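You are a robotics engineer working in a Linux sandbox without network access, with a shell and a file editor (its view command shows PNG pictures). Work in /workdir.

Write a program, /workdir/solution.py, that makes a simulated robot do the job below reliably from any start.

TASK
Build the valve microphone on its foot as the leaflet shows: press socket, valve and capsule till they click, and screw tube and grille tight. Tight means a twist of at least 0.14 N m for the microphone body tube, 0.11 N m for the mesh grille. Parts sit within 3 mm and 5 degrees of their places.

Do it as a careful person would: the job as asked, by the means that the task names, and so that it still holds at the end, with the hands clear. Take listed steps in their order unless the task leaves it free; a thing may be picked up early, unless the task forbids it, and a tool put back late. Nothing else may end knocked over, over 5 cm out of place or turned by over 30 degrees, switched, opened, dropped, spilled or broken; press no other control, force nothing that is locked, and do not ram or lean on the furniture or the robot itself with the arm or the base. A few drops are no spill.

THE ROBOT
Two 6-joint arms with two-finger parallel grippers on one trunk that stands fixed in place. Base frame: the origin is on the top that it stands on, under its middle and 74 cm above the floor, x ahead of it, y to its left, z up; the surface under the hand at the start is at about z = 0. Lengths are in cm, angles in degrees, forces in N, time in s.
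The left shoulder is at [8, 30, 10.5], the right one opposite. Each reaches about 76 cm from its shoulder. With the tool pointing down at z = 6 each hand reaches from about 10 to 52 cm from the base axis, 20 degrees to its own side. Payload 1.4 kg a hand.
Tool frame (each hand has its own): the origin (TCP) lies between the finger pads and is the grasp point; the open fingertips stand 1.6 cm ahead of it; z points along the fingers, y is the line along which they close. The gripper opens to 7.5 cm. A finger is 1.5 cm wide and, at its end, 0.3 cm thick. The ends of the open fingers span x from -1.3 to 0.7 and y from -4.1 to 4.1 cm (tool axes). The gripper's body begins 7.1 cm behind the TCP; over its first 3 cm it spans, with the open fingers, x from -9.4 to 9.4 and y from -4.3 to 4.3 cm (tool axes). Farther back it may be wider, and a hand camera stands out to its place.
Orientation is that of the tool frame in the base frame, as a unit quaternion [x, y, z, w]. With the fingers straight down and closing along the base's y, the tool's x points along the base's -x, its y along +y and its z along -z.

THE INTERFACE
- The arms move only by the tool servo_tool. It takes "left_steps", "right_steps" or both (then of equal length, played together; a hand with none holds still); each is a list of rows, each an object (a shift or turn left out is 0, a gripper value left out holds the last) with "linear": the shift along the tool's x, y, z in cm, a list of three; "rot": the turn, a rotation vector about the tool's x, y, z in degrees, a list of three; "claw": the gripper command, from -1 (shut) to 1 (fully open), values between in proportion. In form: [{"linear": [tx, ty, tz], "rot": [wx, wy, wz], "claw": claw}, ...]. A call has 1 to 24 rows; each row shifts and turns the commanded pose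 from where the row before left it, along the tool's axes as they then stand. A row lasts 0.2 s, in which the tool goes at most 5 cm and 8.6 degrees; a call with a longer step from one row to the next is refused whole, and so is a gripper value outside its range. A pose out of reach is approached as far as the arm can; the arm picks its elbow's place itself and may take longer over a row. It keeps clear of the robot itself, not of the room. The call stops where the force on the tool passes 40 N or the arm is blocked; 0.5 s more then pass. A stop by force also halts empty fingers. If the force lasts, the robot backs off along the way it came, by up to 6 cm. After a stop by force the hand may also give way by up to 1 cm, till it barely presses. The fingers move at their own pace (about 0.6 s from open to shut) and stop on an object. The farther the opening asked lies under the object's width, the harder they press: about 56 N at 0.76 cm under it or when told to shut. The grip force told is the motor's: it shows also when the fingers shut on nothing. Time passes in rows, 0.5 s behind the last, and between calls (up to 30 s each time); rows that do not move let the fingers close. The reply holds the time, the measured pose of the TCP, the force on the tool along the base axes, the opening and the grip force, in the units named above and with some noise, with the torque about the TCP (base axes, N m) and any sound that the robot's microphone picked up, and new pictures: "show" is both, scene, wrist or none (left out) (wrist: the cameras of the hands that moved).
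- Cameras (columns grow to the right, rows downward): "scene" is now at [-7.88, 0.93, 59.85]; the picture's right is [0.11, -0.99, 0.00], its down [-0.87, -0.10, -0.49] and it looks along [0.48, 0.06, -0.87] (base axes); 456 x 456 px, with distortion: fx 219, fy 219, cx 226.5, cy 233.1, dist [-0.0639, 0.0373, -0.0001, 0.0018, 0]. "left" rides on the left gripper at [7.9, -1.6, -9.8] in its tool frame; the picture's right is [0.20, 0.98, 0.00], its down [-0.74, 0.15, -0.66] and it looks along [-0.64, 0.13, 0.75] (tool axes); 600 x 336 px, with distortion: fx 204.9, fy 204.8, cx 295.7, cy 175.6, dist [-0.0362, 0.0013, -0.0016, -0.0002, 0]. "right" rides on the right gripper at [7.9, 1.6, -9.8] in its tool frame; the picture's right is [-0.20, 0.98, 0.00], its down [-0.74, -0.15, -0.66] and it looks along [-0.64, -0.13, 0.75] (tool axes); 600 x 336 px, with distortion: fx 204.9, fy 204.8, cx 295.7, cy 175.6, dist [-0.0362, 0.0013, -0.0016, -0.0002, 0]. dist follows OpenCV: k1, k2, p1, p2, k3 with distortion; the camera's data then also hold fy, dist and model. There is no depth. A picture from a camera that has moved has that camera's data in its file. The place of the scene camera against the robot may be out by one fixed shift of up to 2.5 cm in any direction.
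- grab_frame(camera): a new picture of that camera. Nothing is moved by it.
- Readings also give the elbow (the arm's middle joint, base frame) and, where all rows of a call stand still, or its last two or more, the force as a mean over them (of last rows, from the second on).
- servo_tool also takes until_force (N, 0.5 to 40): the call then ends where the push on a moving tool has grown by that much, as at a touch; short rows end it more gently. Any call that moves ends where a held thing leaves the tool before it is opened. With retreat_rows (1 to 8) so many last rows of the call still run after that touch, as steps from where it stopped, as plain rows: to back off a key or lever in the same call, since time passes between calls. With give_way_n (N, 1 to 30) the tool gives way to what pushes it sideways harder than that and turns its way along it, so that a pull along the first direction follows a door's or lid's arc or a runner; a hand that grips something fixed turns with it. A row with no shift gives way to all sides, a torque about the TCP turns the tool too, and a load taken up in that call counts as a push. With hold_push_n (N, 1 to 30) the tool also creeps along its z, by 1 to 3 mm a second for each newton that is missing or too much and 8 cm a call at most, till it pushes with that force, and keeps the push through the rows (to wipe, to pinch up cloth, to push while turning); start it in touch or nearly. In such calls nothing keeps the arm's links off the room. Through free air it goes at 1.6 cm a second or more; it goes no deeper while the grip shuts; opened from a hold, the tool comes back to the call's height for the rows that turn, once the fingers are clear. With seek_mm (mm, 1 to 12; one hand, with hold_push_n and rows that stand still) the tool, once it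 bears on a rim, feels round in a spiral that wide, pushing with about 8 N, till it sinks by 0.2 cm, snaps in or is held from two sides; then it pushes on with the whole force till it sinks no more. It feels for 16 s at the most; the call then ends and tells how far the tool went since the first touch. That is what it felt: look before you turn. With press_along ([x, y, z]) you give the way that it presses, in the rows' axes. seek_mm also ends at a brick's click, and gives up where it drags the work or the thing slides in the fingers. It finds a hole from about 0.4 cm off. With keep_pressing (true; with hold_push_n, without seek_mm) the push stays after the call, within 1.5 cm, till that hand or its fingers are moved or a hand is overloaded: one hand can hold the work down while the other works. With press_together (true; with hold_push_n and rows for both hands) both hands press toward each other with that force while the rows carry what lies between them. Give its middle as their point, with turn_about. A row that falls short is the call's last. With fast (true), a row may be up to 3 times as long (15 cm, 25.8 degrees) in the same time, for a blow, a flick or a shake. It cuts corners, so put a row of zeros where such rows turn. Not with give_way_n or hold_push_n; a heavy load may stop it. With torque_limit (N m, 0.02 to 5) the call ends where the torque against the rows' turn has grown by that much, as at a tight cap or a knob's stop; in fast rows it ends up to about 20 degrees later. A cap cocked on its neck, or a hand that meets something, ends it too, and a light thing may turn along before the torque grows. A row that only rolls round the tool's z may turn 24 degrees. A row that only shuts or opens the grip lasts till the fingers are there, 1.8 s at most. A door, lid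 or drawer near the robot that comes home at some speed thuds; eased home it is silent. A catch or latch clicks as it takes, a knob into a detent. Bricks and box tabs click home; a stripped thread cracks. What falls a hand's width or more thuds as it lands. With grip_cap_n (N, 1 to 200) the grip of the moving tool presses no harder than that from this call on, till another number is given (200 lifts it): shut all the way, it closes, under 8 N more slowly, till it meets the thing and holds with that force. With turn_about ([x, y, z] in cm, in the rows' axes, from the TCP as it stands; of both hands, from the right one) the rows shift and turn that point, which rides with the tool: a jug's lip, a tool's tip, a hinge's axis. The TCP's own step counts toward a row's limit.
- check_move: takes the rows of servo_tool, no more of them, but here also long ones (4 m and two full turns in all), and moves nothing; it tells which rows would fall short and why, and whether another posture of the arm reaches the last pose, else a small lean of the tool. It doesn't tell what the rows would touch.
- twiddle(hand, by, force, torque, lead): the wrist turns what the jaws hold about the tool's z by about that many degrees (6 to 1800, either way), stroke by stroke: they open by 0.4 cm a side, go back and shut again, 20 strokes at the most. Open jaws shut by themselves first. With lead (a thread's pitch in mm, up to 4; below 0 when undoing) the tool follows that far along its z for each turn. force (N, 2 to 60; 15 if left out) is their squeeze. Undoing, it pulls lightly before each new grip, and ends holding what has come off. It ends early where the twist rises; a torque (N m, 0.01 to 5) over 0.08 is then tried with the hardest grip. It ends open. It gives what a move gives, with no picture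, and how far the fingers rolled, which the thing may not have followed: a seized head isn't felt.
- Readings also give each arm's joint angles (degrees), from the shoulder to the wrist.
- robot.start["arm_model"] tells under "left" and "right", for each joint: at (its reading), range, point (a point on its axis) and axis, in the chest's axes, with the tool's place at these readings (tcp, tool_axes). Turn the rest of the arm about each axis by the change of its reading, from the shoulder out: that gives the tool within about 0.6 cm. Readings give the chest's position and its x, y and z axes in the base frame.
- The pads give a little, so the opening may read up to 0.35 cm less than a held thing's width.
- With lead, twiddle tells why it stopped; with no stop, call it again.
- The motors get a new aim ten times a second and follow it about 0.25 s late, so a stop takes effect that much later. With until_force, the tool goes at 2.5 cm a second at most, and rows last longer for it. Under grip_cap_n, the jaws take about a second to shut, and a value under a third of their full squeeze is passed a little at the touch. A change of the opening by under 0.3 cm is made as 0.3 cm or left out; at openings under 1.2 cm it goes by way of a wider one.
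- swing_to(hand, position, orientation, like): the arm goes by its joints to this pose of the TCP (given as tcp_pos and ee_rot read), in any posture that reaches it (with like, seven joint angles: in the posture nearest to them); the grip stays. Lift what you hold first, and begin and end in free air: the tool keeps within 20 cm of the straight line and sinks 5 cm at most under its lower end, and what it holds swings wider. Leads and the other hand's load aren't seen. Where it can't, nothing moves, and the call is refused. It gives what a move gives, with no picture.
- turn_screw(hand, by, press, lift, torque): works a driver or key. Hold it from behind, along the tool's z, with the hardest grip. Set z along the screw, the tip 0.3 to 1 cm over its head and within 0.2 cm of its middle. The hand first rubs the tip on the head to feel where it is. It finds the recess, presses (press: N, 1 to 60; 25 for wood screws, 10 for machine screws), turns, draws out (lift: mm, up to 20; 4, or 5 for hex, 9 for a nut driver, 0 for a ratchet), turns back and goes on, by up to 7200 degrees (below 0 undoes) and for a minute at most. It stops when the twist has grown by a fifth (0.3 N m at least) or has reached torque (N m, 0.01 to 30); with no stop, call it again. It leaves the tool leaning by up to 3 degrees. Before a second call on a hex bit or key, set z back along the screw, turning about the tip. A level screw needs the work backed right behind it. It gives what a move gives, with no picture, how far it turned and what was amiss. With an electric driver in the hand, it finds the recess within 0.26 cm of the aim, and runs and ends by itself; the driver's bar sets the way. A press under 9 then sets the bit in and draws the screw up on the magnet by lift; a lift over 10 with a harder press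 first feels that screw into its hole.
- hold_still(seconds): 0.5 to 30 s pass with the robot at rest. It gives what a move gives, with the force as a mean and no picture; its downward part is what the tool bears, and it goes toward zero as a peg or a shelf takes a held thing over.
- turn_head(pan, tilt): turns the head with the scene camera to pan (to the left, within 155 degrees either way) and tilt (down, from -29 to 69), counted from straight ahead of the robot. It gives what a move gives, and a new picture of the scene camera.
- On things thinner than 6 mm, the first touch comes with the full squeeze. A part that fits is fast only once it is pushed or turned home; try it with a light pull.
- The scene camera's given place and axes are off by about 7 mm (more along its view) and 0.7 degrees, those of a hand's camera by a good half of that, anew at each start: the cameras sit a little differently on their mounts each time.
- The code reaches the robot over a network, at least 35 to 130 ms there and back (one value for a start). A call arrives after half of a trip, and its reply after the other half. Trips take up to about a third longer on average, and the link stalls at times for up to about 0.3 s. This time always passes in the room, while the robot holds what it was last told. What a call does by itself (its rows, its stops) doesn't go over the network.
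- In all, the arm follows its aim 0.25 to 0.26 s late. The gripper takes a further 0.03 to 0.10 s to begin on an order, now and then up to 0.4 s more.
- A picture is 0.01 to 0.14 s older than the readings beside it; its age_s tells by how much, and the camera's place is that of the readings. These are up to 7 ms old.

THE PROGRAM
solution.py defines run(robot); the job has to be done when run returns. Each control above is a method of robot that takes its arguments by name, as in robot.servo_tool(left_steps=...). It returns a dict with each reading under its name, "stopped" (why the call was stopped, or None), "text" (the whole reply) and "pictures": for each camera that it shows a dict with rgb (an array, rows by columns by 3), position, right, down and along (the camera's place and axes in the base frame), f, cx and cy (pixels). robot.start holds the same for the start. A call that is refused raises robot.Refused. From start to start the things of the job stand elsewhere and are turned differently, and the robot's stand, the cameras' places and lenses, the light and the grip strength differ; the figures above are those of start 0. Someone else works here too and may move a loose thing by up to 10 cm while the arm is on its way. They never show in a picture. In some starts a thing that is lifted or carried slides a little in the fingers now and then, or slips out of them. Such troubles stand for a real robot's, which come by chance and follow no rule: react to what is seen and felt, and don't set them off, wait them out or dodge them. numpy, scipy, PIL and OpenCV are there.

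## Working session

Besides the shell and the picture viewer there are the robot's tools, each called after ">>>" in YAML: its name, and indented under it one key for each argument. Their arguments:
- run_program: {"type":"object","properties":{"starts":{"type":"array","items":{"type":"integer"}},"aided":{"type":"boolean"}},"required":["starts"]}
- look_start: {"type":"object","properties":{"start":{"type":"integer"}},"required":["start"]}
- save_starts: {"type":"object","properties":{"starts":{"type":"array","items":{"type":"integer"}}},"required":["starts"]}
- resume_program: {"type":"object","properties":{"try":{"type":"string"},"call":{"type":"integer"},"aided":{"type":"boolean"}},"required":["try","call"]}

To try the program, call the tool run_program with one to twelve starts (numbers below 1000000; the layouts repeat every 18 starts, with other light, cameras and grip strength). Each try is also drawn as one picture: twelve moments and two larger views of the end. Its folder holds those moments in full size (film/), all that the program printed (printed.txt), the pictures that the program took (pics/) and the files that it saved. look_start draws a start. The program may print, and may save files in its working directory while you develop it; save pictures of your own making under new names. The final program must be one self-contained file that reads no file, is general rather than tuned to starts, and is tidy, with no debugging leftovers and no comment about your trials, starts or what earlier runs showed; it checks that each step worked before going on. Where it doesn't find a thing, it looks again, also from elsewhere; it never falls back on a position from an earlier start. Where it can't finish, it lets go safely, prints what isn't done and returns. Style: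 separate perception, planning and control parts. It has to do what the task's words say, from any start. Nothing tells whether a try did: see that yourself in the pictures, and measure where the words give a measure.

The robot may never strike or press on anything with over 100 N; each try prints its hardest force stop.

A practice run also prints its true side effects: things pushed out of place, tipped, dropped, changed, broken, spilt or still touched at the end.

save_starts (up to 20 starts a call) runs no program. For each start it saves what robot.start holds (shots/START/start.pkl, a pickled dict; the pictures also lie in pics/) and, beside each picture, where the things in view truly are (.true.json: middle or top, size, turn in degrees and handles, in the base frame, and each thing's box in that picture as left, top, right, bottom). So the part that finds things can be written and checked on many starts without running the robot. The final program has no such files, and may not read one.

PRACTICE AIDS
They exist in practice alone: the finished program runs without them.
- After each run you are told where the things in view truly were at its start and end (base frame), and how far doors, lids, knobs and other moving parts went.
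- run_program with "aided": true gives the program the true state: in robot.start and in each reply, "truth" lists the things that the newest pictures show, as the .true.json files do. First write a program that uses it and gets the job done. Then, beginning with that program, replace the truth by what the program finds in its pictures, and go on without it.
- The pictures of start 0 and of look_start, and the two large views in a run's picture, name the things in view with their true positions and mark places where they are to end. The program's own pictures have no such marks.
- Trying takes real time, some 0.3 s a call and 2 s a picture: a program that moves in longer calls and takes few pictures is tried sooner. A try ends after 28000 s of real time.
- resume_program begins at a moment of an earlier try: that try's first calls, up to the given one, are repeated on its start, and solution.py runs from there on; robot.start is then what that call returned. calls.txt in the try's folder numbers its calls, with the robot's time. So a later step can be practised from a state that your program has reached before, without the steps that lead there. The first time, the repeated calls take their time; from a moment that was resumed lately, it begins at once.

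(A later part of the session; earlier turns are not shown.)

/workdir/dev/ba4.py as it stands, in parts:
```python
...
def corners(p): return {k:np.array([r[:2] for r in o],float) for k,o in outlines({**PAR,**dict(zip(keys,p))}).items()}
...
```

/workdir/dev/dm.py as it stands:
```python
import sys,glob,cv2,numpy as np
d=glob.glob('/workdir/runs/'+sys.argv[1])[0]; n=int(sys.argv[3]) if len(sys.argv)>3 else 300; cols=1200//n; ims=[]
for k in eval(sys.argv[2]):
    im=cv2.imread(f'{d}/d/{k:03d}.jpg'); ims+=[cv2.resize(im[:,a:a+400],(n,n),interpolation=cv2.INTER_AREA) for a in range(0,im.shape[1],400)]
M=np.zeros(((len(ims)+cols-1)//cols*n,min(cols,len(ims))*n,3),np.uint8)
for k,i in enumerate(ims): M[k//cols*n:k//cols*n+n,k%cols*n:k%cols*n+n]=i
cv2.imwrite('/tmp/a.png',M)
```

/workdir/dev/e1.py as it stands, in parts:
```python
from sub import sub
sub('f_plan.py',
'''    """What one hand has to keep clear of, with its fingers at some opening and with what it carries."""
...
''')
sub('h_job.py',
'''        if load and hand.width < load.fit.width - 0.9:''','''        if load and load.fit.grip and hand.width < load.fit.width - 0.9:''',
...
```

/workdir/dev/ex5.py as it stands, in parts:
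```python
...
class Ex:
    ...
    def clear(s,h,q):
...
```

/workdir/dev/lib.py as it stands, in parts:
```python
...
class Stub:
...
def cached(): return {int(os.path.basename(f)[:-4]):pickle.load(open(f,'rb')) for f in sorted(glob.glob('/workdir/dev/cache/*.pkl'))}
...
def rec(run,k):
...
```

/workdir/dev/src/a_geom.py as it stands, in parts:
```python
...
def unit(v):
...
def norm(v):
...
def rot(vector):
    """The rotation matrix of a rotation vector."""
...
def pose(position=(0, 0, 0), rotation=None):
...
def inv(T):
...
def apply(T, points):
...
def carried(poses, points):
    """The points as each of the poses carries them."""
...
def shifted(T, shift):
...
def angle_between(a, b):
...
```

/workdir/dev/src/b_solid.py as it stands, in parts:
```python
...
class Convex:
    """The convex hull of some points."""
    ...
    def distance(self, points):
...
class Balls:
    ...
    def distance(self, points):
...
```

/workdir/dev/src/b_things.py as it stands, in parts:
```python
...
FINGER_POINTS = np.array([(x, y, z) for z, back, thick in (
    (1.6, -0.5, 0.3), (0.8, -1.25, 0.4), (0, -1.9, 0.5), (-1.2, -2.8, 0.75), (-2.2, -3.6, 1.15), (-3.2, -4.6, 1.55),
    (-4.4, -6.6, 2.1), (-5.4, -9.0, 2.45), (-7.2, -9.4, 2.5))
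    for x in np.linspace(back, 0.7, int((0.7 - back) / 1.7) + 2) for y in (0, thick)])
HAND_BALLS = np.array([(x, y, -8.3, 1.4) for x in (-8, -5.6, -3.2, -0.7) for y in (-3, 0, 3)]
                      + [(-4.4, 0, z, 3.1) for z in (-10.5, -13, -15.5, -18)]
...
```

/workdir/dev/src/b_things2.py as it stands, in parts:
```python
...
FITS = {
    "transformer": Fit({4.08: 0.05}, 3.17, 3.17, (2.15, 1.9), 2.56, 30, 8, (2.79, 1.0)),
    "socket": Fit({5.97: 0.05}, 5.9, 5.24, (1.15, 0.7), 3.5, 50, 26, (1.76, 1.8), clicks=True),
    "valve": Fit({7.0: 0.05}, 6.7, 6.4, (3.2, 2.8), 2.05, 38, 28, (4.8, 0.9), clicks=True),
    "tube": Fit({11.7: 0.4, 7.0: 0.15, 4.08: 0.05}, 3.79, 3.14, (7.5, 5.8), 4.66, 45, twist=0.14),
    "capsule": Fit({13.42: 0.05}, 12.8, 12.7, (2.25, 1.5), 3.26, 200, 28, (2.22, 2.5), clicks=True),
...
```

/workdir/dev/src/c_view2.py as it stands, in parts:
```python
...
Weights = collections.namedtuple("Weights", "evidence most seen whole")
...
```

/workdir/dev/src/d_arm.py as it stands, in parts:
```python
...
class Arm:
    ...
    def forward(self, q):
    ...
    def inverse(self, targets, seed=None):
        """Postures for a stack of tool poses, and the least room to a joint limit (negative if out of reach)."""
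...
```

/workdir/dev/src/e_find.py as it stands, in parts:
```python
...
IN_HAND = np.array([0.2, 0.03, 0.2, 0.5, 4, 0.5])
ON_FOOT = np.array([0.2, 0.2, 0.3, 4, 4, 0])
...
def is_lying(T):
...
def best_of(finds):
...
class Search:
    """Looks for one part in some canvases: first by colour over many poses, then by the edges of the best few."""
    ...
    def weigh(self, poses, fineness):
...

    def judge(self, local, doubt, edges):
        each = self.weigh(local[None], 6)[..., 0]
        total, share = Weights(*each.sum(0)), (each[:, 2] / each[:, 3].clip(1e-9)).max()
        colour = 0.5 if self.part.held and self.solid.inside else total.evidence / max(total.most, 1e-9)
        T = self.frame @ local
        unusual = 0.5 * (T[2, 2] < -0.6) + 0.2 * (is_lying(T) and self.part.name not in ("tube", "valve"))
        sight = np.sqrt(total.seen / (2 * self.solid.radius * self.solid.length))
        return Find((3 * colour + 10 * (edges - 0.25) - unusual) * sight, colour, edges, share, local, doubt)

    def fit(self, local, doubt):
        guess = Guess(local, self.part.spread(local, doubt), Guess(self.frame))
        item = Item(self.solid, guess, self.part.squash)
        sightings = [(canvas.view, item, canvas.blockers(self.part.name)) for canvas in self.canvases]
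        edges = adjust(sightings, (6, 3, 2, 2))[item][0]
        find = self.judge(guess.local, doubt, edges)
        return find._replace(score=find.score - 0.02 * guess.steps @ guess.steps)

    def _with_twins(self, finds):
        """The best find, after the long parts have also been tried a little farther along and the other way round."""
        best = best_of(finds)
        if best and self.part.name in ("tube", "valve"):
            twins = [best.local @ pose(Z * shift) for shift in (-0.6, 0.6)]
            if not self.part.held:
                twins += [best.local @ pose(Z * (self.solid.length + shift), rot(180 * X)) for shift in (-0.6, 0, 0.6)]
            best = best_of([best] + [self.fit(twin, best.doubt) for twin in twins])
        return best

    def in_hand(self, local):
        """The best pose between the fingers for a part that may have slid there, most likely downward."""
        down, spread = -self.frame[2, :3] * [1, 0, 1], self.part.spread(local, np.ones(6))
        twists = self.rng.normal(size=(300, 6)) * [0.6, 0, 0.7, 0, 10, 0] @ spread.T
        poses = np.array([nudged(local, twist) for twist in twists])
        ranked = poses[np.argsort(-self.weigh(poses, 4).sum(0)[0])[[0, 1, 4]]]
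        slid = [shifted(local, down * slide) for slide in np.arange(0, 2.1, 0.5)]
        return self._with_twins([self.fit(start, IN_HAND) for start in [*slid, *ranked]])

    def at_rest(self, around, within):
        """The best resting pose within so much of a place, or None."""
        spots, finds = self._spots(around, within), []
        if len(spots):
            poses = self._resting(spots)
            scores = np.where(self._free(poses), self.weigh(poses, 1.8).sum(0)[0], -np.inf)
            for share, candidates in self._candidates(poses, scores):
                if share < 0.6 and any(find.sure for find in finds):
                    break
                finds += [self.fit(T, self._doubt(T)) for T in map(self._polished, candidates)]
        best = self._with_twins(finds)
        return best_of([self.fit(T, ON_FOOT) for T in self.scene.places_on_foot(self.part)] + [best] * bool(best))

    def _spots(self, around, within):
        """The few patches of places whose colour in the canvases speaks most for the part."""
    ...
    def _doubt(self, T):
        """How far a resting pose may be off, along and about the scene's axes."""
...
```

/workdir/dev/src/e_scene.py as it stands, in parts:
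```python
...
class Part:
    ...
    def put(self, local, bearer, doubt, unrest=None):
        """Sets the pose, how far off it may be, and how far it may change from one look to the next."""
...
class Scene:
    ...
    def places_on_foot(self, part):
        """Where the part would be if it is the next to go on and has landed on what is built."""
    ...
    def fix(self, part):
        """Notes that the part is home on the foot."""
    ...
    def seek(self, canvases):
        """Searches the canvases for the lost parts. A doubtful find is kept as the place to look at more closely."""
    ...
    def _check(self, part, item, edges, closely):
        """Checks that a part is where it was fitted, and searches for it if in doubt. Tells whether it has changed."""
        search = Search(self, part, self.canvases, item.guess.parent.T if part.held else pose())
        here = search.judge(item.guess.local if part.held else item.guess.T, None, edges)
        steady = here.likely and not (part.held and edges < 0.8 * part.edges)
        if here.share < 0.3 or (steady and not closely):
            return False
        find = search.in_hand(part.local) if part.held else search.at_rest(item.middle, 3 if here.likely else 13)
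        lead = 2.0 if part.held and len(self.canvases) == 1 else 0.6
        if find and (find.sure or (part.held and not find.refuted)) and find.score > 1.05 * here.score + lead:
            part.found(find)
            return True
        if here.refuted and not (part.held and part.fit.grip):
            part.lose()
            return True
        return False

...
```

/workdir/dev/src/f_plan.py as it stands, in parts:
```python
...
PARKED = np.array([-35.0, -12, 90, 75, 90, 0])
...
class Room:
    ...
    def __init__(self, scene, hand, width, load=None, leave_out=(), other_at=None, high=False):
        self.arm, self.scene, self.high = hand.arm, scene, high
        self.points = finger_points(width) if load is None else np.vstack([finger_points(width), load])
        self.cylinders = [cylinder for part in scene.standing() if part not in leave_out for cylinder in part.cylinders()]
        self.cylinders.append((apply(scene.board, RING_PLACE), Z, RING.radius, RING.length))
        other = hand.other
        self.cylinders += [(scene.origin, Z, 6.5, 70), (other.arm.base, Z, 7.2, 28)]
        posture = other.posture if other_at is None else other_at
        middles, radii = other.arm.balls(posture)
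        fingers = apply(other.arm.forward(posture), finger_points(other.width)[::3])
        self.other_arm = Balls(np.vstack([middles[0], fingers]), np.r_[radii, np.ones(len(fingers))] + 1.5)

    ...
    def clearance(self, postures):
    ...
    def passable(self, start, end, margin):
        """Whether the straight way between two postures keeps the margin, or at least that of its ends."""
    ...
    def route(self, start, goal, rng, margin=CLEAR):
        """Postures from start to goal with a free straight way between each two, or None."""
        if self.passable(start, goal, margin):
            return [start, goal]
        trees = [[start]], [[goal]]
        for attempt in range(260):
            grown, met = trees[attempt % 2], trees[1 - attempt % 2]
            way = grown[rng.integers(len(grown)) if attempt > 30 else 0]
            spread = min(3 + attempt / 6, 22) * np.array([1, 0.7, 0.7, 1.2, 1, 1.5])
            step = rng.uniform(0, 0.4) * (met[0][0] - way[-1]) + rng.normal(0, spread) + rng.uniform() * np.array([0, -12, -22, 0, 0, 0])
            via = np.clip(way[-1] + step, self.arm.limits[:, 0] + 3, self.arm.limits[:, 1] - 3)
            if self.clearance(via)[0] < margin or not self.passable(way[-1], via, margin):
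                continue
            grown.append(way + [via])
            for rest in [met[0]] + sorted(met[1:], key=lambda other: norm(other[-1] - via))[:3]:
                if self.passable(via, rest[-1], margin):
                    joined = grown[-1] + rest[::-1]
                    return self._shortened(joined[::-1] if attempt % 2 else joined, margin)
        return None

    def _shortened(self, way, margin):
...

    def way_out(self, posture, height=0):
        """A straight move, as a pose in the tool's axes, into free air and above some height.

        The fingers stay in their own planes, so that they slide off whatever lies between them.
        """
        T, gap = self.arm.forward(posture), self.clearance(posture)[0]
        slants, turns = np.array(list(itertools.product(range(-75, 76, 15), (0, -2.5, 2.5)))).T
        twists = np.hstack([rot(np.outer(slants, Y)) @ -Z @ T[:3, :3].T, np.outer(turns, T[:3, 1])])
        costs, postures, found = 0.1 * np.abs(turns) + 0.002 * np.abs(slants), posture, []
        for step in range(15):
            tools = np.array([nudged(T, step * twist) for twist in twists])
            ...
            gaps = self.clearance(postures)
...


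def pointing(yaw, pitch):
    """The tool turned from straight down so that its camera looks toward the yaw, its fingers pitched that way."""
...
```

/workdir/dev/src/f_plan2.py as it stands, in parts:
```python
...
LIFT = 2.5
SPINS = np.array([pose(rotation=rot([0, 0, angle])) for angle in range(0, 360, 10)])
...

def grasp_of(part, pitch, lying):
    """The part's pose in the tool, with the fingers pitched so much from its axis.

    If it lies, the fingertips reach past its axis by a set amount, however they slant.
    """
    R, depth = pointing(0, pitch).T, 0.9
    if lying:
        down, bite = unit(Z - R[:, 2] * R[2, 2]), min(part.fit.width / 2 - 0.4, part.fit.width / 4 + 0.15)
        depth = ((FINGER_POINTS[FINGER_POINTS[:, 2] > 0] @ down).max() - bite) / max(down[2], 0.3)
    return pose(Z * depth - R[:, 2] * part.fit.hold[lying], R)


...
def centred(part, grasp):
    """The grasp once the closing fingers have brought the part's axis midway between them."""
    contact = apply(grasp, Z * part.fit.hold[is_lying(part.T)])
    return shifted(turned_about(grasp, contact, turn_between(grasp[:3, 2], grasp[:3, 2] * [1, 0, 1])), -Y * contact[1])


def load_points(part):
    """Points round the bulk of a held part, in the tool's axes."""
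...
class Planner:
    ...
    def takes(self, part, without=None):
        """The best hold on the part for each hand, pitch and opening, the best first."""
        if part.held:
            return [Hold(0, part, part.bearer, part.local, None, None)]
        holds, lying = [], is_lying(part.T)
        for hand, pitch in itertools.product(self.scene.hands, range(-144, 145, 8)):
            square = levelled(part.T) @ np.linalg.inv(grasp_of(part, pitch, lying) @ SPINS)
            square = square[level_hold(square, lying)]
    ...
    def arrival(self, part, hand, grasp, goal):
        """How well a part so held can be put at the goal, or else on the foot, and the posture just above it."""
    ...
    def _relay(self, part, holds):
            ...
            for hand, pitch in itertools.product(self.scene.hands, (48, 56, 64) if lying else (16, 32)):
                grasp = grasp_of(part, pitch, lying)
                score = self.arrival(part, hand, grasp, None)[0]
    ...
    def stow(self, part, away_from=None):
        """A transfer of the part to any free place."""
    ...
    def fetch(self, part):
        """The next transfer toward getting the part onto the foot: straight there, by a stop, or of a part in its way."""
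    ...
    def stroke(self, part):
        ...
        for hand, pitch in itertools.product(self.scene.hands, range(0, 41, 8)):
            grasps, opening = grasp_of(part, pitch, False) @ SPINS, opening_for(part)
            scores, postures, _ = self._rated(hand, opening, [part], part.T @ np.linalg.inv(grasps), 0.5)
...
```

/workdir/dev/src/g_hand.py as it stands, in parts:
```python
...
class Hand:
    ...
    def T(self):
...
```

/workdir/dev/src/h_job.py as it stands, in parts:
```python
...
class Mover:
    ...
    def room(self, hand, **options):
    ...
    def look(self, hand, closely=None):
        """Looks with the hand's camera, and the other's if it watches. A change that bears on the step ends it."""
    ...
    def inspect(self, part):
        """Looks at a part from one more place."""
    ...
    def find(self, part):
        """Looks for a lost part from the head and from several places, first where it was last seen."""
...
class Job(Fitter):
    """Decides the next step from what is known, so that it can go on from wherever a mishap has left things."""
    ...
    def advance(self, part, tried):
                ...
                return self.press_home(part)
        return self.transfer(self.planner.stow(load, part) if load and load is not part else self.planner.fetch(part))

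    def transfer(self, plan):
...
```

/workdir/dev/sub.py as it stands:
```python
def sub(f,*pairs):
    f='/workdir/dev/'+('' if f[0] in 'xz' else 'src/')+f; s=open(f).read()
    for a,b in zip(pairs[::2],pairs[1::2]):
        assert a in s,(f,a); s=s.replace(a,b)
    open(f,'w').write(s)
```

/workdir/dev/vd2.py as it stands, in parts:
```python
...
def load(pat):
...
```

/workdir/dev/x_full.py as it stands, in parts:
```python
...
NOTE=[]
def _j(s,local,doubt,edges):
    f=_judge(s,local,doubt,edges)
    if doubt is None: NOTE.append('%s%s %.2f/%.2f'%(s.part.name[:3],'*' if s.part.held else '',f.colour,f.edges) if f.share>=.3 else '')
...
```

```bash
cd /workdir/dev && export OMP_NUM_THREADS=1 && cat > e2.py <<'E'
from sub import sub
sub('e_find.py',
'''    def judge(self, local, doubt, edges):
        each = self.weigh(local[None], 6)[..., 0]
        total, share = Weights(*each.sum(0)), (each[:, 2] / each[:, 3].clip(1e-9)).max()
        colour = 0.5 if self.part.held and self.solid.inside else total.evidence / max(total.most, 1e-9)
''','''    def judge(self, local, doubt, edges, expected=False):
        """Where the part is expected, clear edges outweigh its colour, since its bright metal may mirror anything."""
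        each = self.weigh(local[None], 6)[..., 0]
        total, share = Weights(*each.sum(0)), (each[:, 2] / each[:, 3].clip(1e-9)).max()
        colour = 0.5 if self.part.held and self.solid.inside else total.evidence / max(total.most, 1e-9)
        if expected or self.part.held:
            colour = max(colour, 2 * (edges - 0.35))
''',
'''    def fit(self, local, doubt):''','''    def fit(self, local, doubt, expected=False):''',
'''        find = self.judge(guess.local, doubt, edges)
''','''        find = self.judge(guess.local, doubt, edges, expected)
''',
'''        """The best find, after the long parts have also been tried a little farther along and the other way round."""
        best = best_of(finds)
        if best and self.part.name in ("tube", "valve"):
            twins = [best.local @ pose(Z * shift) for shift in (-0.6, 0.6)]
            if not self.part.held:
                twins += [best.local @ pose(Z * (self.solid.length + shift), rot(180 * X)) for shift in (-0.6, 0, 0.6)]
            best = best_of([best] + [self.fit(twin, best.doubt) for twin in twins])
        return best
''','''        """The finds, and the best of them a little farther along and the other way round, if it is long or lies."""
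        best, name = best_of(finds), self.part.name
        lying = best and is_lying(self.frame @ best.local)
        twins = [pose(Z * shift) for shift in (-0.6, 0.6) if best and (lying or name in ("tube", "valve"))]
        if twins and (not self.part.held or (lying and name not in ("transformer", "valve"))):
            twins += [pose(Z * (self.solid.length + shift), rot(180 * X)) for shift in (-1.2, -0.6, 0, 0.6, 1.2)]
        return finds + [self.fit(best.local @ twin, best.doubt) for twin in twins]
''',
'''        return self._with_twins([self.fit(start, IN_HAND) for start in [*slid, *ranked]])
''','''        finds = self._with_twins([self.fit(start, IN_HAND) for start in [*slid, *ranked]])
        _, low, high = max(self.solid.bulk)
        core = np.outer(np.linspace(low, high, 12), Z)
        return best_of([find for find in finds if PAD.distance(apply(find.local, core) * [1, 0, 1]).min() < 0.1])
''',
'''        best = self._with_twins(finds)
        return best_of([self.fit(T, ON_FOOT) for T in self.scene.places_on_foot(self.part)] + [best] * bool(best))
''','''        on_foot = [self.fit(T, ON_FOOT, expected=True) for T in self.scene.places_on_foot(self.part)]
        return best_of(on_foot + self._with_twins(finds))
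''')
sub('e_scene.py','''item.guess.T, None, edges)''','''item.guess.T, None, edges, expected=True)''')
sub('b_things.py','''HAND_BALLS =''','''PAD = Convex(np.vstack([FINGER_POINTS, FINGER_POINTS * [1, -1, 1]]))
HAND_BALLS =''')
E
python e2.py; sed -i 's/def _j(s,local,doubt,edges):/def _j(s,local,doubt,edges,expected=False):/; s/f=_judge(s,local,doubt,edges)/f=_judge(s,local,doubt,edges,expected)/' x_full.py
grep -n "" ../runs/034_start88/steps.txt | sed -n '/take capsule/,$p' | cut -c1-190 | head -34;  grep -n "" ../runs/034_start81/steps.txt | sed -n '/take grille/,$p' | cut -c1-190 | head -44
```

```text
182: 468  806.2 > take capsule
183: 468  806.2 > close_in capsule left score -0.6 pitch 32 open 5.26
184: 476  834.2   look 66 l foa .99/.79|cap .85/.59 cap err [-0.   -0.01  0.  ] tilt 1/0 1s
185: 477  835.7   look 67 l foa .99/.79|cap .83/.59 cap err [ 0.01 -0.01 -0.  ] tilt 0/0 0s
186: 479  838.4   look 68 l foa .98/.80|cap .86/.61 cap err [ 0.   -0.03 -0.  ] tilt 0/0 0s
187: 483  842.8   look 69 l foa .99/.80|cap .82/.59 cap err [-0.01 -0.03  0.  ] tilt 0/0 0s
188: 483  842.8 < close_in  err [-0.01 -0.03  0.  ] tilt 0/0 on foot [17.53 -1.15  0.39] cpu 2
189: 486  847.3   look 70 l foa .99/.80|cap* .90/.58 cap err [ 0.06 -0.04  0.02] tilt 0/0 0s
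190: 486  847.3 < take  err [ 0.06 -0.04  0.02] tilt 0/0 on foot [17.43  1.38  0.39] cpu 2
191: 486  847.3 > carry capsule
192: 489  857.2 < carry  err [ 0.01 -0.03  0.07] tilt 0/1 on foot [ 0.02 14.84  0.28] cpu 0
193: 489  857.2 > insert capsule
194: 489  857.2 > watch capsule
195: 490  863.0 < watch  err [ 0.06 -0.04  0.01] tilt 0/1 on foot [ 0.04 14.88  0.21] cpu 1
196: 490  863.0 > line_up capsule
197: 491  863.8   look 71 lr foo .90/.57|foa .93/.77|gri .60/.59|cap* -.72/.57 cap err [-0.01 -0.   -0.03] tilt 1/1 1s
198: 494  868.5   look 72 lr foo .90/.57|foa .94/.78|gri .60/.58|cap* -.54/.56 cap err [ 0.03 -0.05 -0.71] tilt 24/1 2s
199: 507  890.1   look 73 lr foo .80/.54|foa .98/.77|gri .53/.58|cap* .07/.38 cap err [0.06 0.08 0.01] tilt 24/24 1s
200: 510  896.4   look 74 lr foo .88/.57|foa .92/.78|gri .57/.57|cap* -.62/.56 cap err [ 0.01 -0.   -0.7 ] tilt 26/1 1s
201: 526  923.4   look 75 lr foo .86/.55|foa .97/.78|gri .53/.58|cap* .19/.34 cap err [ 0.01  0.09 -0.01] tilt 26/26 1s
202: 529  929.6   look 76 lr foo .90/.57|foa .94/.78|gri .58/.59|cap* -.60/.57 cap err [0.02 0.04 0.05] tilt 1/1 1s
203: 529  929.6 < line_up  err [0.02 0.04 0.05] tilt 1/1 on foot [ 0.05 13.82  0.68] cpu 8
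204: 531  933.3   bear 0.38 3N [ 0.08 12.79  0.44] 
205: 533  935.3   look 77 lr foo .90/.56|foa .93/.77|gri .60/.59|cap* -.71/.54 cap err [-0.2   0.4  -1.19] tilt 11/1 1s CHANGED capsule [-0.21  0.31 -1.11] err [-0.2   0.4  -1.19] tilt 11/1
206: 533  935.3 TROUBLE capsule the capsule has not gone in
207: 533  935.3 > insert capsule
208: 533  935.3 > watch capsule
209: 533  935.3 < watch  err [-0.2   0.4  -1.19] tilt 11/1 on foot [ 0.24 11.69 10.64] cpu 0
210: 533  935.3 > line_up capsule
211: 534  937.6   look 78 lr foo .90/.56|foa .92/.77|gri .59/.58|cap* .71/.29 cap err [-0.2   0.39 -1.18] tilt 10/1 1s
212: 548  960.8   look 79 lr foo .93/.56|foa .91/.79|gri .60/.59|cap* -.19/.24 cap err [-0.38  0.58 -3.2 ] tilt 3/11 2s CHANGED capsule [-0.04 -0.01 -2.2 ] err [-0.38  0.58 -3.2 ] tilt 3/11
213: 558  976.3   look 80 lr foo .90/.58|foa .92/.78|gri .58/.58|cap* -.70/.18 cap err [-0.18  0.37 -5.59] tilt 3/8 2s CHANGED capsule [ 0.06 -0.11 -2.39] err [-0.18  0.37 -5.59] tilt 3/8
214: 560  980.7   look 81 lr foo .88/.55|foa .90/.79|gri .54/.58|cap* -.74/.15 cap err [-0.01 -0.15 -8.31] tilt 1/4 2s CHANGED capsule [ 0.01 -0.1  -2.63] err [-0.01 -0.15 -8.31] tilt 1/4
215: 574 1002.6   look 82 lr foo .86/.56|foa .91/.78|gri .52/.57|cap* -.63/.17 cap err [  0.13  -0.57 -10.79] tilt 2/3 2s CHANGED capsule [ 0.15 -0.31 -2.47] err [  0.13  -0.57 -10.79] tilt 
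267: 607 1111.1 > take grille
268: 607 1111.1 > close_in grille left score -0.4 pitch 32 open 6.66
269: 612 1126.0   look 94 l gri .55/.59 gri err [-0.01 -0.02 -0.01] tilt 0/0 0s
270: 614 1128.2   look 95 l gri .57/.59 gri err [-0.01 -0.01 -0.01] tilt 0/0 0s
271: 617 1131.9   look 96 l gri .49/.56 gri err [-0.01 -0.01 -0.01] tilt 0/0 0s
272: 621 1136.3   look 97 l gri .41/.56 gri err [-0.01 -0.01 -0.01] tilt 0/0 0s
273: 621 1136.3 < close_in  err [-0.01 -0.01 -0.01] tilt 0/0 on foot [29.44 -0.02  0.53] cpu 2
274: 624 1141.2   look 98 l gri* .58/.45 gri err [0.02 0.01 0.06] tilt 1/1 0s
275: 624 1141.2 < take  err [0.02 0.01 0.06] tilt 1/1 on foot [29.18  2.15  0.5 ] cpu 2
276: 624 1141.2 > carry grille
277: 625 1145.3 TROUBLE grille the left arm was stopped in row 10 (left hand): the held thing left the tool; the commanded pose is now the measured one
278: 627 1147.7 > find grille
279: 632 1165.0   look 99 r  gri  0s
280: 634 1171.8   look 100 r  gri  0s
281: 634 1171.8 < find  err [-0.3   0.83  0.04] tilt 90/91 on foot [22.74  2.27 90.11] cpu 4
282: 634 1171.8 > take grille
283: 634 1171.8 > close_in grille right score -0.5 pitch 72 open 6.66
284: 639 1187.0   look 101 r foa .94/.62|gri .61/.31 gri err [-0.26  1.01  0.04] tilt 90/91 0s
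285: 641 1189.2   look 102 r foa .94/.62|gri .57/.28 gri err [-0.27  1.02  0.04] tilt 90/91 0s
286: 644 1193.3   look 103 r foa .92/.57|gri .68/.26 gri err [-0.27  1.03  0.05] tilt 90/91 0s
287: 649 1198.6   look 104 r foa .87/.58|gri .77/.31 gri err [-0.25  1.03  0.06] tilt 90/91 0s
288: 653 1202.8 < close_in  err [-0.25  1.03  0.06] tilt 90/91 on foot [22.54  2.29 89.87] cpu 2
289: 656 1207.2   look 105 r foa .92/.62|gri* .82/.26 gri err [-0.21  1.01  0.06] tilt 89/91 0s
290: 656 1207.2 < take  err [-0.21  1.01  0.06] tilt 89/91 on foot [22.73  4.47 89.44] cpu 2
291: 656 1207.2 > carry grille
292: 658 1215.7 < carry  err [ 0.14 -0.16  1.07] tilt 0/178 on foot [ 0.22 16.74  0.56] cpu 0
293: 658 1215.7 > insert grille
294: 658 1215.7 > watch grille
295: 661 1227.4 < watch  err [ 0.15 -0.2   1.18] tilt 0/178 on foot [ 0.19 16.55  0.27] cpu 1
296: 661 1227.4 > line_up grille
297: 662 1228.2   look 106 rl foo .95/.55|foa .95/.69|gri* .84/.28 gri err [ 0.1  -0.08  1.13] tilt 1/178 1s
298: 679 1253.5   look 107 rl foo .95/.55|foa .96/.69|gri* .79/.30 gri err [ 0.04 -0.07  1.12] tilt 2/177 0s
299: 696 1278.2   look 108 rl foo .94/.56|foa .95/.69|gri* .80/.30 gri err [ 0.09 -0.07  1.1 ] tilt 1/178 0s
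300: 713 1302.8   look 109 rl foo .94/.57|foa .96/.69|gri* .77/.29 gri err [ 0.11 -0.09  1.08] tilt 1/179 0s
301: 730 1327.5   look 110 rl foo .94/.56|foa .95/.70|gri* .82/.30 gri err [ 0.12 -0.1   1.09] tilt 1/178 0s
302: 747 1352.3   look 111 rl foo .95/.56|foa .95/.71|gri* .82/.30 gri err [ 0.09 -0.07  1.07] tilt 1/178 0s
303: 764 1377.1   look 112 rl foo .95/.58|foa .94/.70|gri* .82/.30 gri err [ 0.17 -0.05  1.05] tilt 0/179 1s
304: 780 1401.2 TROUBLE grille the grille cannot be lined up
305: 780 1401.2 > insert grille
306: 780 1401.2 > watch grille
307: 780 1401.2 < watch  err [ 0.08 -0.09  1.02] tilt 1/179 on foot [ 0.24 15.91  1.01] cpu 0
308: 780 1401.2 > line_up grille
309: 781 1402.0   look 113 rl foo .94/.59|foa .95/.72|gri* .77/.30 gri err [ 0.1  -0.08  1.05] tilt 0/179 1s
310: 798 1426.8   look 114 rl foo .95/.57|foa .95/.72|gri* .78/.30 gri err [0.15 0.   1.07] tilt 1/179 1s
```

```bash
cd /workdir/dev && export OMP_NUM_THREADS=1 && cat > rp.py <<'E'
# replay recorded looks:  rp.py RUN part k k k
from lib import *
def tmid(j,t): return apply(j.scene.board@inv(j.tb),t['centre'])
def errs(j,p,t):
    t=t[p.name]
    return 'lost' if not p.known else 'err %s tilt %.0f/%s'%(p.middle-tmid(j,t),angle_between(p.T[:3,2],Z),t['tilt'])
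if __name__=='__main__':
  for k in map(int,sys.argv[3:]):
    j,s,c,t=rec(sys.argv[1],k); p=j.scene.parts[sys.argv[2]]; b=errs(j,p,t); t0=time.time()
    ch=j.scene.look(s,c); 
    if not p.known: j.scene.seek(j.scene.canvases)
    print(k,'before',b,'after',errs(j,p,t),'edges %.2f'%p.edges,[x.name for x in ch],'%.1fs'%(time.time()-t0))
E
python rp.py 034_start88 capsule 71 72 73 74 77 78; python rp.py 034_start81 grille 99 100 101 102 105 106
```

```text
71 before err [-0.02 -0.05 -0.  ] tilt 0/1 after err [-0.01 -0.   -0.03] tilt 1/1 edges 0.57 [] 1.0s
72 before err [0.02 0.01 0.06] tilt 1/1 after err [0.01 0.03 0.  ] tilt 1/1 edges 0.56 [] 0.6s
73 before err [ 0.31 -0.28 -0.57] tilt 0/24 after err [0.06 0.08 0.01] tilt 24/24 edges 0.57 [] 1.4s
74 before err [-0.02  0.03  0.02] tilt 0/1 after err [0.02 0.01 0.04] tilt 1/1 edges 0.56 [] 0.6s
77 before err [ 0.01  0.1  -0.08] tilt 1/1 after err [ 0.04  0.04 -0.05] tilt 1/1 edges 0.54 [] 0.6s
78 before err [-0.2   0.4  -1.19] tilt 11/1 after err [-0.2   0.39 -1.18] tilt 10/1 edges 0.29 [] 0.8s
99 before lost after lost edges 0.45 [] 0.3s
100 before lost after err [-0.03 -0.08  0.05] tilt 90/91 edges 0.00 [] 0.5s
101 before err [-0.3   0.83  0.04] tilt 90/91 after err [-0.26  1.01  0.04] tilt 90/91 edges 0.31 [] 0.3s
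102 before err [-0.26  1.01  0.04] tilt 90/91 after err [-0.27  1.02  0.04] tilt 90/91 edges 0.28 [] 0.2s
105 before err [-0.22  1.08  0.01] tilt 90/91 after err [-0.21  1.01  0.06] tilt 89/91 edges 0.26 [] 0.5s
106 before err [ 0.14 -0.2   1.18] tilt 0/178 after err [ 0.1  -0.08  1.13] tilt 1/178 edges 0.28 [] 0.8s
```

```bash
cd /workdir/dev && export OMP_NUM_THREADS=1 && cat > rp2.py <<'E'
# list all fits in a replayed look: rp2.py RUN part k
from rp import *
import lib
j,s,c,t=rec(sys.argv[1],int(sys.argv[3])); name=sys.argv[2]
_f=Search.fit; _j=Search.judge
def show(S,f,tag):
    if S.part.name==name:
        T=S.frame@f.local
        print(tag,'score %.2f col %.2f edg %.2f share %.2f'%f[:4],'err',apply(T,S.half)-tmid(j,t[name]),'axis',T[:3,2])
def fit(S,*a,**k):
    f=_f(S,*a,**k); show(S,f,'fit '); return f
def judge(S,l,d,*a,**k):
    f=_j(S,l,d,*a,**k)
    if d is None: show(S,f,'here')
    return f
Search.fit=fit; Search.judge=judge
j.scene.look(s,c); print(c and c.name,t[name])
E
python rp2.py 034_start81 grille 101; python rp2.py 034_start81 grille 105; python dm.py 034_start81 "[100,101,102,105,106]" 300
```

```text
here score 3.56 col 0.61 edg 0.31 share 0.97 err [-0.26  1.01  0.04] axis [-0.25  0.97 -0.  ]
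fit  score 3.49 col 0.74 edg 0.31 share 0.95 err [-0.16  0.25  0.06] axis [0. 0. 1.]
fit  score 2.73 col 0.76 edg 0.23 share 0.99 err [-0.47 -0.23  0.07] axis [-0.  0. -1.]
fit  score 2.67 col 0.71 edg 0.22 share 1.00 err [-0.49  0.16  0.05] axis [-0.97 -0.26 -0.  ]
fit  score 2.18 col 0.73 edg 0.19 share 0.97 err [-0.42  0.25  0.04] axis [ 0.82  0.57 -0.  ]
fit  score 0.54 col 0.65 edg 0.11 share 0.97 err [-0.83  0.64  0.04] axis [-0.58  0.81 -0.  ]
fit  score -0.00 col 0.00 edg 0.00 share 0.00 err [-0.7  21.28 12.86] axis [0.01 0.   1.  ]
fit  score -0.00 col 0.00 edg 0.00 share 0.00 err [-0.7  21.28 13.48] axis [0.01 0.   1.  ]
fit  score -0.00 col 0.00 edg 0.00 share 0.00 err [-0.69 21.28 13.58] axis [0.01 0.   1.  ]
grille {'name': 'mesh grille', 'centre': [30.7, -11.3, 3.4], 'size': [4.7, 4.7, 4.7], 'yaw': -168.0, 'tilt': 91, 'foot_top_z': [0.7, 6.2]}
here score 3.66 col 0.82 edg 0.26 share 0.79 err [-0.21  1.01  0.06] axis [-0.28  0.96  0.01]
fit  score 3.56 col 0.81 edg 0.26 share 0.80 err [-0.22  1.02  0.06] axis [-0.28  0.96  0.01]
fit  score 3.39 col 0.88 edg 0.22 share 0.83 err [-0.27  1.06 -0.93] axis [-0.27  0.96 -0.03]
fit  score 3.58 col 0.88 edg 0.23 share 0.83 err [-0.29  1.1  -1.06] axis [-0.28  0.96 -0.03]
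fit  score 3.18 col 0.89 edg 0.19 share 0.88 err [-0.34  1.19 -1.73] axis [-0.27  0.96 -0.05]
fit  score 2.52 col 0.88 edg 0.16 share 0.89 err [-0.32  1.14 -1.84] axis [-0.27  0.96  0.01]
fit  score 3.41 col 0.89 edg 0.21 share 0.85 err [-0.35  1.32 -1.45] axis [-0.27  0.95 -0.14]
fit  score 3.45 col 0.90 edg 0.21 share 0.84 err [-0.21  0.9  -1.21] axis [-0.27  0.95 -0.12]
fit  score 3.35 col 0.90 edg 0.20 share 0.84 err [-0.22  0.89 -1.12] axis [-0.27  0.95 -0.12]
fit  score 2.67 col 0.88 edg 0.18 share 0.82 err [-0.1   0.47 -0.98] axis [-0.28  0.96 -0.03]
fit  score 2.24 col 0.83 edg 0.16 share 0.82 err [-0.43  1.61 -1.11] axis [-0.28  0.96 -0.07]
fit  score 4.79 col 0.88 edg 0.30 share 0.83 err [ 0.02  0.07 -0.81] axis [ 0.28 -0.96 -0.  ]
fit  score 3.44 col 0.88 edg 0.22 share 0.82 err [-0.15  0.58 -1.18] axis [ 0.28 -0.96  0.04]
fit  score 1.18 col 0.79 edg 0.10 share 0.81 err [-0.3   1.12 -1.04] axis [ 0.28 -0.96  0.03]
fit  score 1.05 col 0.68 edg 0.14 share 0.81 err [-0.49  1.84 -1.09] axis [ 0.28 -0.96 -0.07]
fit  score 0.57 col 0.68 edg 0.10 share 0.86 err [-0.57  2.05 -1.2 ] axis [ 0.28 -0.96  0.08]
grille {'name': 'mesh grille', 'centre': [30.4, -11.5, 5.6], 'size': [4.7, 4.7, 4.7], 'yaw': -167.0, 'tilt': 91, 'foot_top_z': [2.9, 8.3]}
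```

View /tmp/a.png

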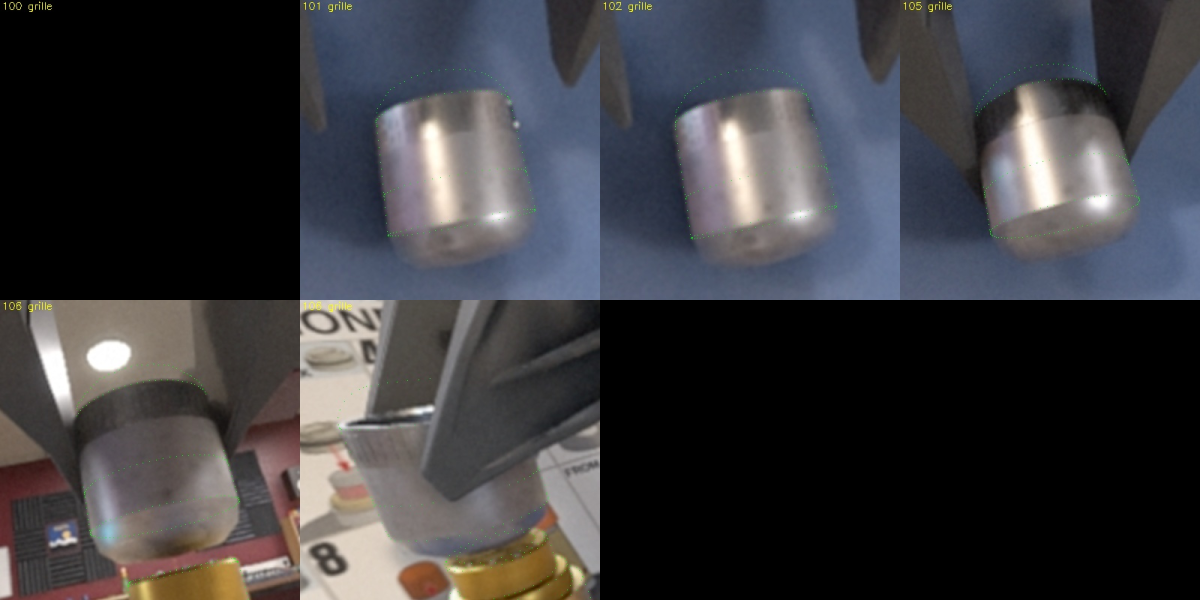

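```bash
cd /workdir/dev && export OMP_NUM_THREADS=1 && cat > e3.py <<'E'
from sub import sub
sub('e_find.py',
'''    def _with_twins(self, finds):
        """The finds, and the best of them a little farther along and the other way round, if it is long or lies."""
        best, name = best_of(finds), self.part.name
        lying = best and is_lying(self.frame @ best.local)
        twins = [pose(Z * shift) for shift in (-0.6, 0.6) if best and (lying or name in ("tube", "valve"))]
        if twins and (not self.part.held or (lying and name not in ("transformer", "valve"))):
            twins += [pose(Z * (self.solid.length + shift), rot(180 * X)) for shift in (-1.2, -0.6, 0, 0.6, 1.2)]
        return finds + [self.fit(best.local @ twin, best.doubt) for twin in twins]
''','''    def _with_twins(self, finds):
        """Adds the first and the best find of a long or lying part, a little farther along and the other way round."""
        name, twins = self.part.name, []
        bases = [find for find in finds if is_lying(self.frame @ find.local) or name in ("tube", "valve")]
        for base in bases[:1] + [best_of(bases)] * (best_of(bases) is not best_of(bases[:1])):
            moves = [pose(Z * shift) for shift in (-0.6, 0.6)]
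            if not self.part.held or (is_lying(self.frame @ base.local) and name not in ("transformer", "valve")):
                moves += [pose(Z * (self.solid.length + shift), rot(180 * X)) for shift in (-1.2, -0.6, 0, 0.6, 1.2)]
            twins += [self.fit(base.local @ move, base.doubt) for move in moves]
        return finds + twins
''',
'''    def at_rest(self, around, within):
        """The best resting pose within so much of a place, or None."""
        spots, finds = self._spots(around, within), []
''','''    def at_rest(self, around, within, believed=()):
        """The best resting pose within so much of a place, or None."""
        spots, finds = self._spots(around, within), []
''',
'''        return best_of(on_foot + self._with_twins(finds))
''','''        return best_of(on_foot + self._with_twins([self.fit(T, self._doubt(T)) for T in believed] + finds))
''')
sub('e_scene.py',
'''        find = search.in_hand(part.local) if part.held else search.at_rest(item.middle, 3 if here.likely else 13)
''','''        if part.held:
            find = search.in_hand(part.local)
        else:
            find = search.at_rest(item.middle, 3 if here.likely else 13, [item.guess.T])
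''')
sub('f_plan2.py',
'''def grasp_of(part, pitch, lying):
    """The part's pose in the tool, with the fingers pitched so much from its axis.

    If it lies, the fingertips reach past its axis by a set amount, however they slant.
    """
    R, depth = pointing(0, pitch).T, 0.9
    if lying:
        down, bite = unit(Z - R[:, 2] * R[2, 2]), min(part.fit.width / 2 - 0.4, part.fit.width / 4 + 0.15)
        depth = ((FINGER_POINTS[FINGER_POINTS[:, 2] > 0] @ down).max() - bite) / max(down[2], 0.3)
    return pose(Z * depth - R[:, 2] * part.fit.hold[lying], R)
''','''def grasp_of(part, pitch, up):
    """The part's pose in the tool, with the fingers pitched so much from its axis, which points so much up.

    Unless it stands upright, the fingertips reach past its axis by a set amount, however they slant.
    """
    R, depth, hold = pointing(0, pitch).T, 0.9, part.fit.hold[up < 0.6]
    if up < 0.6:
        down, bite = unit(Z - R[:, 2] * R[2, 2]), min(part.fit.width / 2 - 0.4, part.fit.width / 4 + 0.15)
        depth = ((FINGERTIP @ down).max() - bite) / max(down[2], 0.3)
    if up < -0.6:
        depth += max((FINGERTIP @ R[:, 2]).max() - depth * R[2, 2] + hold + 0.45 - part.solid.length, 0) / R[2, 2]
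    return pose(Z * depth - R[:, 2] * hold, R)
''',
'''part.fit.hold[is_lying(part.T)])''','''part.fit.hold[bool(part.T[2, 2] < 0.6)])''',
'''part.fit.hold[up < 0.6]''','''part.fit.hold[bool(up < 0.6)]''',
'''np.linalg.inv(grasp_of(part, pitch, lying) @ SPINS)''','''np.linalg.inv(grasp_of(part, pitch, part.T[2, 2]) @ SPINS)''',
'''                grasp = grasp_of(part, pitch, lying)''','''                grasp = grasp_of(part, pitch, 1 - lying)''',
'''grasp_of(part, pitch, False) @ SPINS''','''grasp_of(part, pitch, 1) @ SPINS''')
sub('b_things.py','''PAD = ''','''FINGERTIP = FINGER_POINTS[FINGER_POINTS[:, 2] > 0]
PAD = ''')
E
python e3.py; python rp.py 034_start81 grille 99 100 101 102 105 106; cat p1.py
```

```text
99 before lost after lost edges 0.45 [] 0.5s
100 before lost after err [-0.03 -0.08  0.05] tilt 90/91 edges 0.00 [] 0.5s
101 before err [-0.3   0.83  0.04] tilt 90/91 after err [ 0.03 -0.09  0.04] tilt 90/91 edges 0.49 ['grille'] 0.7s
102 before err [-0.26  1.01  0.04] tilt 90/91 after err [-0.27  1.02  0.04] tilt 90/91 edges 0.28 [] 0.2s
105 before err [-0.22  1.08  0.01] tilt 90/91 after err [ 0.1  -0.02 -0.02] tilt 91/91 edges 0.47 ['grille'] 0.8s
106 before err [ 0.14 -0.2   1.18] tilt 0/178 after err [ 0.1  -0.08  1.13] tilt 1/178 edges 0.28 [] 0.8s
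from lib import *
C=cached(); sel=[int(a) for a in sys.argv[1].split(',') if a] if ',' in sys.argv[1] else sorted(C)[int(sys.argv[1])::2]
for n in sel:
    c=C[n]; j=Job(Stub(pickle.load(open('/workdir/runs/024_start20/log.pkl','rb'))[0][2])); sc=j.scene; sc.board,sc.origin=c['board'],c['origin']; out=[]
    for k,T in c['poses'].items(): sc.parts[k].put(T,None,np.zeros(6))
    for name in FITS:
        p=sc.parts[name]; o=name[:3]
        for step in range(4):
            t=time.time(); pl=j.planner.fetch(p)
            if pl is None: o+=' NONE'; break
            h=pl.hold; o+=' %s%s%.0f%s %.1f'%('' if h.part is p else '['+h.part.name+']',h.hand.name[0],np.degrees(np.arctan2(-h.grasp[0,2],-h.grasp[2,2])),'n' if h.opening<opening_for(h.part) else '',pl.score)+('(%.0fs)'%(time.time()-t) if time.time()-t>4 else '')
            if pl.goal is None: break
            o+='>'; h.part.local=pl.goal
        p.put(sc.foot.T@pose(Z*p.fit.rest),None,np.zeros(6))
        if p.fit.twist: h,turn=j.planner.stroke(p); o+=' S%d'%turn
        if name in('capsule','foam') and not j.planner.push(p): o+=' NOPUSH'
        sc.fix(p); out.append(o)
    print(n,'|'.join(out),flush=True)
```

```bash
cd /workdir/dev && export OMP_NUM_THREADS=1 && cat > p3.py <<'E'
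# heights at which loads are carried
from lib import *
C=cached(); sel=sorted(C)[int(sys.argv[1])::2]; H=[]
for n in sel:
    c=C[n]; j=Job(Stub(pickle.load(open('/workdir/runs/024_start20/log.pkl','rb'))[0][2])); sc=j.scene; sc.board,sc.origin=c['board'],c['origin']; out=[]
    for k,T in c['poses'].items(): sc.parts[k].put(T,None,np.zeros(6))
    for name in FITS:
        p=sc.parts[name]; o=name[:3]
        for step in range(4):
            for h in j.hands: h.q=PARKED.copy(); h.play=np.zeros(6)
            pl=j.planner.fetch(p)
            if pl is None: o+=' NONE'; break
            h=pl.hold; hand=h.hand; q=h.part
            hand.q=h.posture; hand.width=q.fit.width; q.put(centred(q,h.grasp),hand,IN_HAND)
            hand.q=hand.arm.inverse(shifted(hand.T,Z*LIFT),hand.q)[0][0]
            hand.q=hand.arm.inverse(hand.T@j.room(hand).way_out(hand.posture),hand.q)[0][0]
            goal=j.planner.arrival(q,hand,q.local,pl.goal)[1]; t=time.time()
            way=j.room(hand).route(hand.posture,goal,j.rng)
            if way is None: o+=' NOWAY'
            else:
                L=np.vstack([np.linspace(a,b,20) for a,b in zip(way,way[1:])]); z=carried(hand.arm.forward(L),load_points(q))[...,2].min(1)
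                o+=' %d:%.0f/%.0f'%(len(way),z.max(),z[-1])+('(%.0fs)'%(time.time()-t) if time.time()-t>2 else ''); H.append(z.max()-max(z[-1],z[0]))
            q.put(pl.goal if pl.goal is not None else sc.foot.T,None,np.zeros(6))
            if pl.goal is None: break
        sc.fix(p); out.append(o)
    print(n,'|'.join(out),flush=True)
print(np.percentile(H,[50,75,90,100]))
E
(python p3.py 0 > /tmp/p0.txt 2>&1 &) ; python p3.py 1; sleep 15; cat /tmp/p0.txt
```

```text
1 tra 3:7/7|soc 3:10/9|val 3:24/4 3:14/4 3:24/10|tub 3:29/14|cap 3:22/16|gri 3:24/18|foa 3:32/20
4 tra 3:12/7|soc 3:12/9|val 2:4/4 4:24/10|tub 4:20/4 3:17/14|cap 4:36/16|gri 3:27/18|foa 4:31/20
9 tra 3:11/7|soc 3:18/9|val 3:27/10|tub 2:5/4 4:30/14|cap 3:19/16|gri 3:18/18|foa 3:31/20
17 tra 3:17/7|soc 3:11/9|val 4:14/10|tub 3:12/4 3:22/14|cap 3:30/16|gri 3:29/18|foa 4:22/20
24 tra 3:20/7|soc 3:20/9|val 2:4/4 3:17/10|tub 3:34/14|cap 3:25/16|gri 3:32/18|foa 3:33/20
26 tra 3:12/7|soc 3:15/9|val 2:5/4 3:21/10|tub 3:32/14|cap 3:18/16|gri 3:27/18|foa 3:32/20
30 tra 3:16/7|soc 3:19/9|val 2:4/4 3:26/10|tub 4:24/14|cap 3:29/16|gri 3:26/18|foa 3:25/20
32 tra 3:20/7|soc 3:17/9|val 3:18/10|tub 3:7/4 3:21/14|cap 4:21/16|gri 3:24/18|foa 3:32/20
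34 tra 3:7/7|soc 3:16/9|val 3:19/10|tub 4:21/14|cap 3:25/16|gri 3:34/18|foa 3:24/20
[ 8.7  11.68 15.35 20.34]
0 tra 3:17/7|soc 3:14/9|val 2:5/4 3:25/10|tub 3:11/4 3:16/14|cap 3:23/16|gri 3:25/18|foa 3:25/20
3 tra 3:13/7|soc 3:17/9|val 2:4/4 3:22/10|tub 3:20/14|cap 3:21/16|gri 4:24/18|foa 3:37/20
5 tra 3:12/7|soc 3:9/9|val 2:4/4 3:27/4 4:26/10|tub 3:18/14|cap 3:17/16|gri 3:35/18|foa 3:39/20
11 tra 3:13/7|soc 3:16/9|val 3:13/10|tub 2:4/4 3:16/14|cap 4:35/16|gri 3:36/18|foa 4:25/20
20 tra 3:13/7|soc 3:19/9|val 2:4/4 3:17/10|tub 4:19/14|cap 3:22/16|gri 3:28/18|foa 3:35/20
25 tra 3:7/7|soc 3:10/9|val 2:5/4 3:21/10|tub 3:24/4 3:29/14|cap 3:17/16|gri 3:21/18|foa 3:34/20
28 tra 4:26/7|soc 3:15/9|val 3:15/10|tub 3:16/14|cap 3:22/16|gri 3:36/18|foa 3:33/20
31 tra 3:13/7|soc 3:19/9|val 3:6/4 3:12/10|tub 2:14/14|cap 3:23/16|gri 3:27/18|foa 3:32/20
```

```bash
cd /workdir/dev && export OMP_NUM_THREADS=1 && cat > e4.py <<'E'
from sub import sub
sub('f_plan.py',
'''        self.arm, self.scene, self.high = hand.arm, scene, high
''','''        self.arm, self.scene, self.high, self.laden = hand.arm, scene, high, load is not None
''',
'''                    return self._shortened(joined[::-1] if attempt % 2 else joined, margin)
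''','''                    joined = self._shortened(joined[::-1] if attempt % 2 else joined, margin)
                    return self._lowered(joined, rng, margin + 0.7) if self.laden else joined
''',
'''    def way_out(self, posture, height=0):''','''    def _lowered(self, way, rng, margin):
        """The way with its corners moved for as long as that makes it lower and shorter, and leaves it clear."""
        def cost(*corners):
            line = np.vstack([np.linspace(start, end, 6) for start, end in zip(corners, corners[1:])])
            return (self.arm.forward(line)[1:, 2, 3] ** 2) @ norm(np.diff(line, axis=0))

        for index in list(range(1, len(way) - 1)) * 60:
            before, via, after = way[index - 1:index + 2]
            trial = via + rng.uniform(0, 0.3) * (before + rng.uniform() * (after - before) - via) + rng.normal(0, 2, 6)
            if (cost(before, trial, after) < cost(before, via, after) and self.arm.room(trial) > 3
                    and self.clearance(trial)[0] > margin
                    and self.passable(before, trial, margin) and self.passable(trial, after, margin)):
                way[index] = trial
        return way

    def way_out(self, posture, height=0):''')
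sub('h_job.py',
'''        return self.transfer(self.planner.stow(load, part) if load and load is not part else self.planner.fetch(part))
''','''        plan = self.planner.stow(load, part) if load and load is not part else self.planner.fetch(part)
        if not (plan or load):
            self.inspect(part)
        return self.transfer(plan)
''')
E
python e4.py; (python p3.py 0 > /tmp/p0.txt 2>&1 &) ; python p3.py 1; sleep 5; tail -n 3 /tmp/p0.txt
```

```text
1 tra 3:7/7|soc 3:9/9|val 3:8/4 3:8/4 3:14/10|tub 3:16/14|cap 3:17/16|gri 3:18/18|foa 3:22/20
4 tra 3:7/7|soc 3:9/9|val 2:4/4 3:15/10|tub 4:21/4 3:16/14|cap 4:17/16|gri 3:18/18|foa 3:23/20
9 tra 3:7/7|soc 3:11/9|val 3:11/10|tub 2:5/4 4:17/14|cap 3:17/16|gri 3:18/18|foa 3:23/20
17 tra 3:7/7|soc 3:9/9|val 3:22/10|tub 3:10/4 3:17/14|cap 3:17/16|gri 3:18/18|foa 3:24/20
24 tra 3:8/7|soc 3:9/9|val 2:4/4 4:12/10|tub 4:16/14|cap 3:18/16|gri 3:18/18|foa 3:23/20
26 tra 3:7/7|soc 3:9/9|val 2:5/4 3:12/10|tub 3:16/14|cap 3:16/16|gri 3:18/18|foa 3:22/20
30 tra 3:7/7|soc 3:9/9|val 2:4/4 3:15/10|tub 4:16/14|cap 3:18/16|gri 3:18/18|foa 3:23/20
32 tra 3:7/7|soc 3:9/9|val 3:13/10|tub 3:6/4 3:16/14|cap 3:17/16|gri 3:18/18|foa 3:26/20
34 tra 3:7/7|soc 3:9/9|val 3:17/10|tub 3:20/14|cap 3:17/16|gri 3:18/18|foa 3:22/20
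[ 0.9   2.46  4.48 16.06]
25 tra 3:7/7|soc 3:9/9|val 2:5/4 3:13/10|tub 3:6/4 3:17/14|cap 3:16/16|gri 3:19/18|foa 3:22/20
28 tra 4:8/7|soc 3:9/9|val 4:12/10|tub 3:16/14|cap 3:17/16|gri 3:18/18|foa 3:23/20
31 tra 3:7/7|soc 3:9/9|val 3:4/4 3:14/10|tub 2:14/14|cap 3:18/16|gri 3:18/18|foa 3:22/20
```

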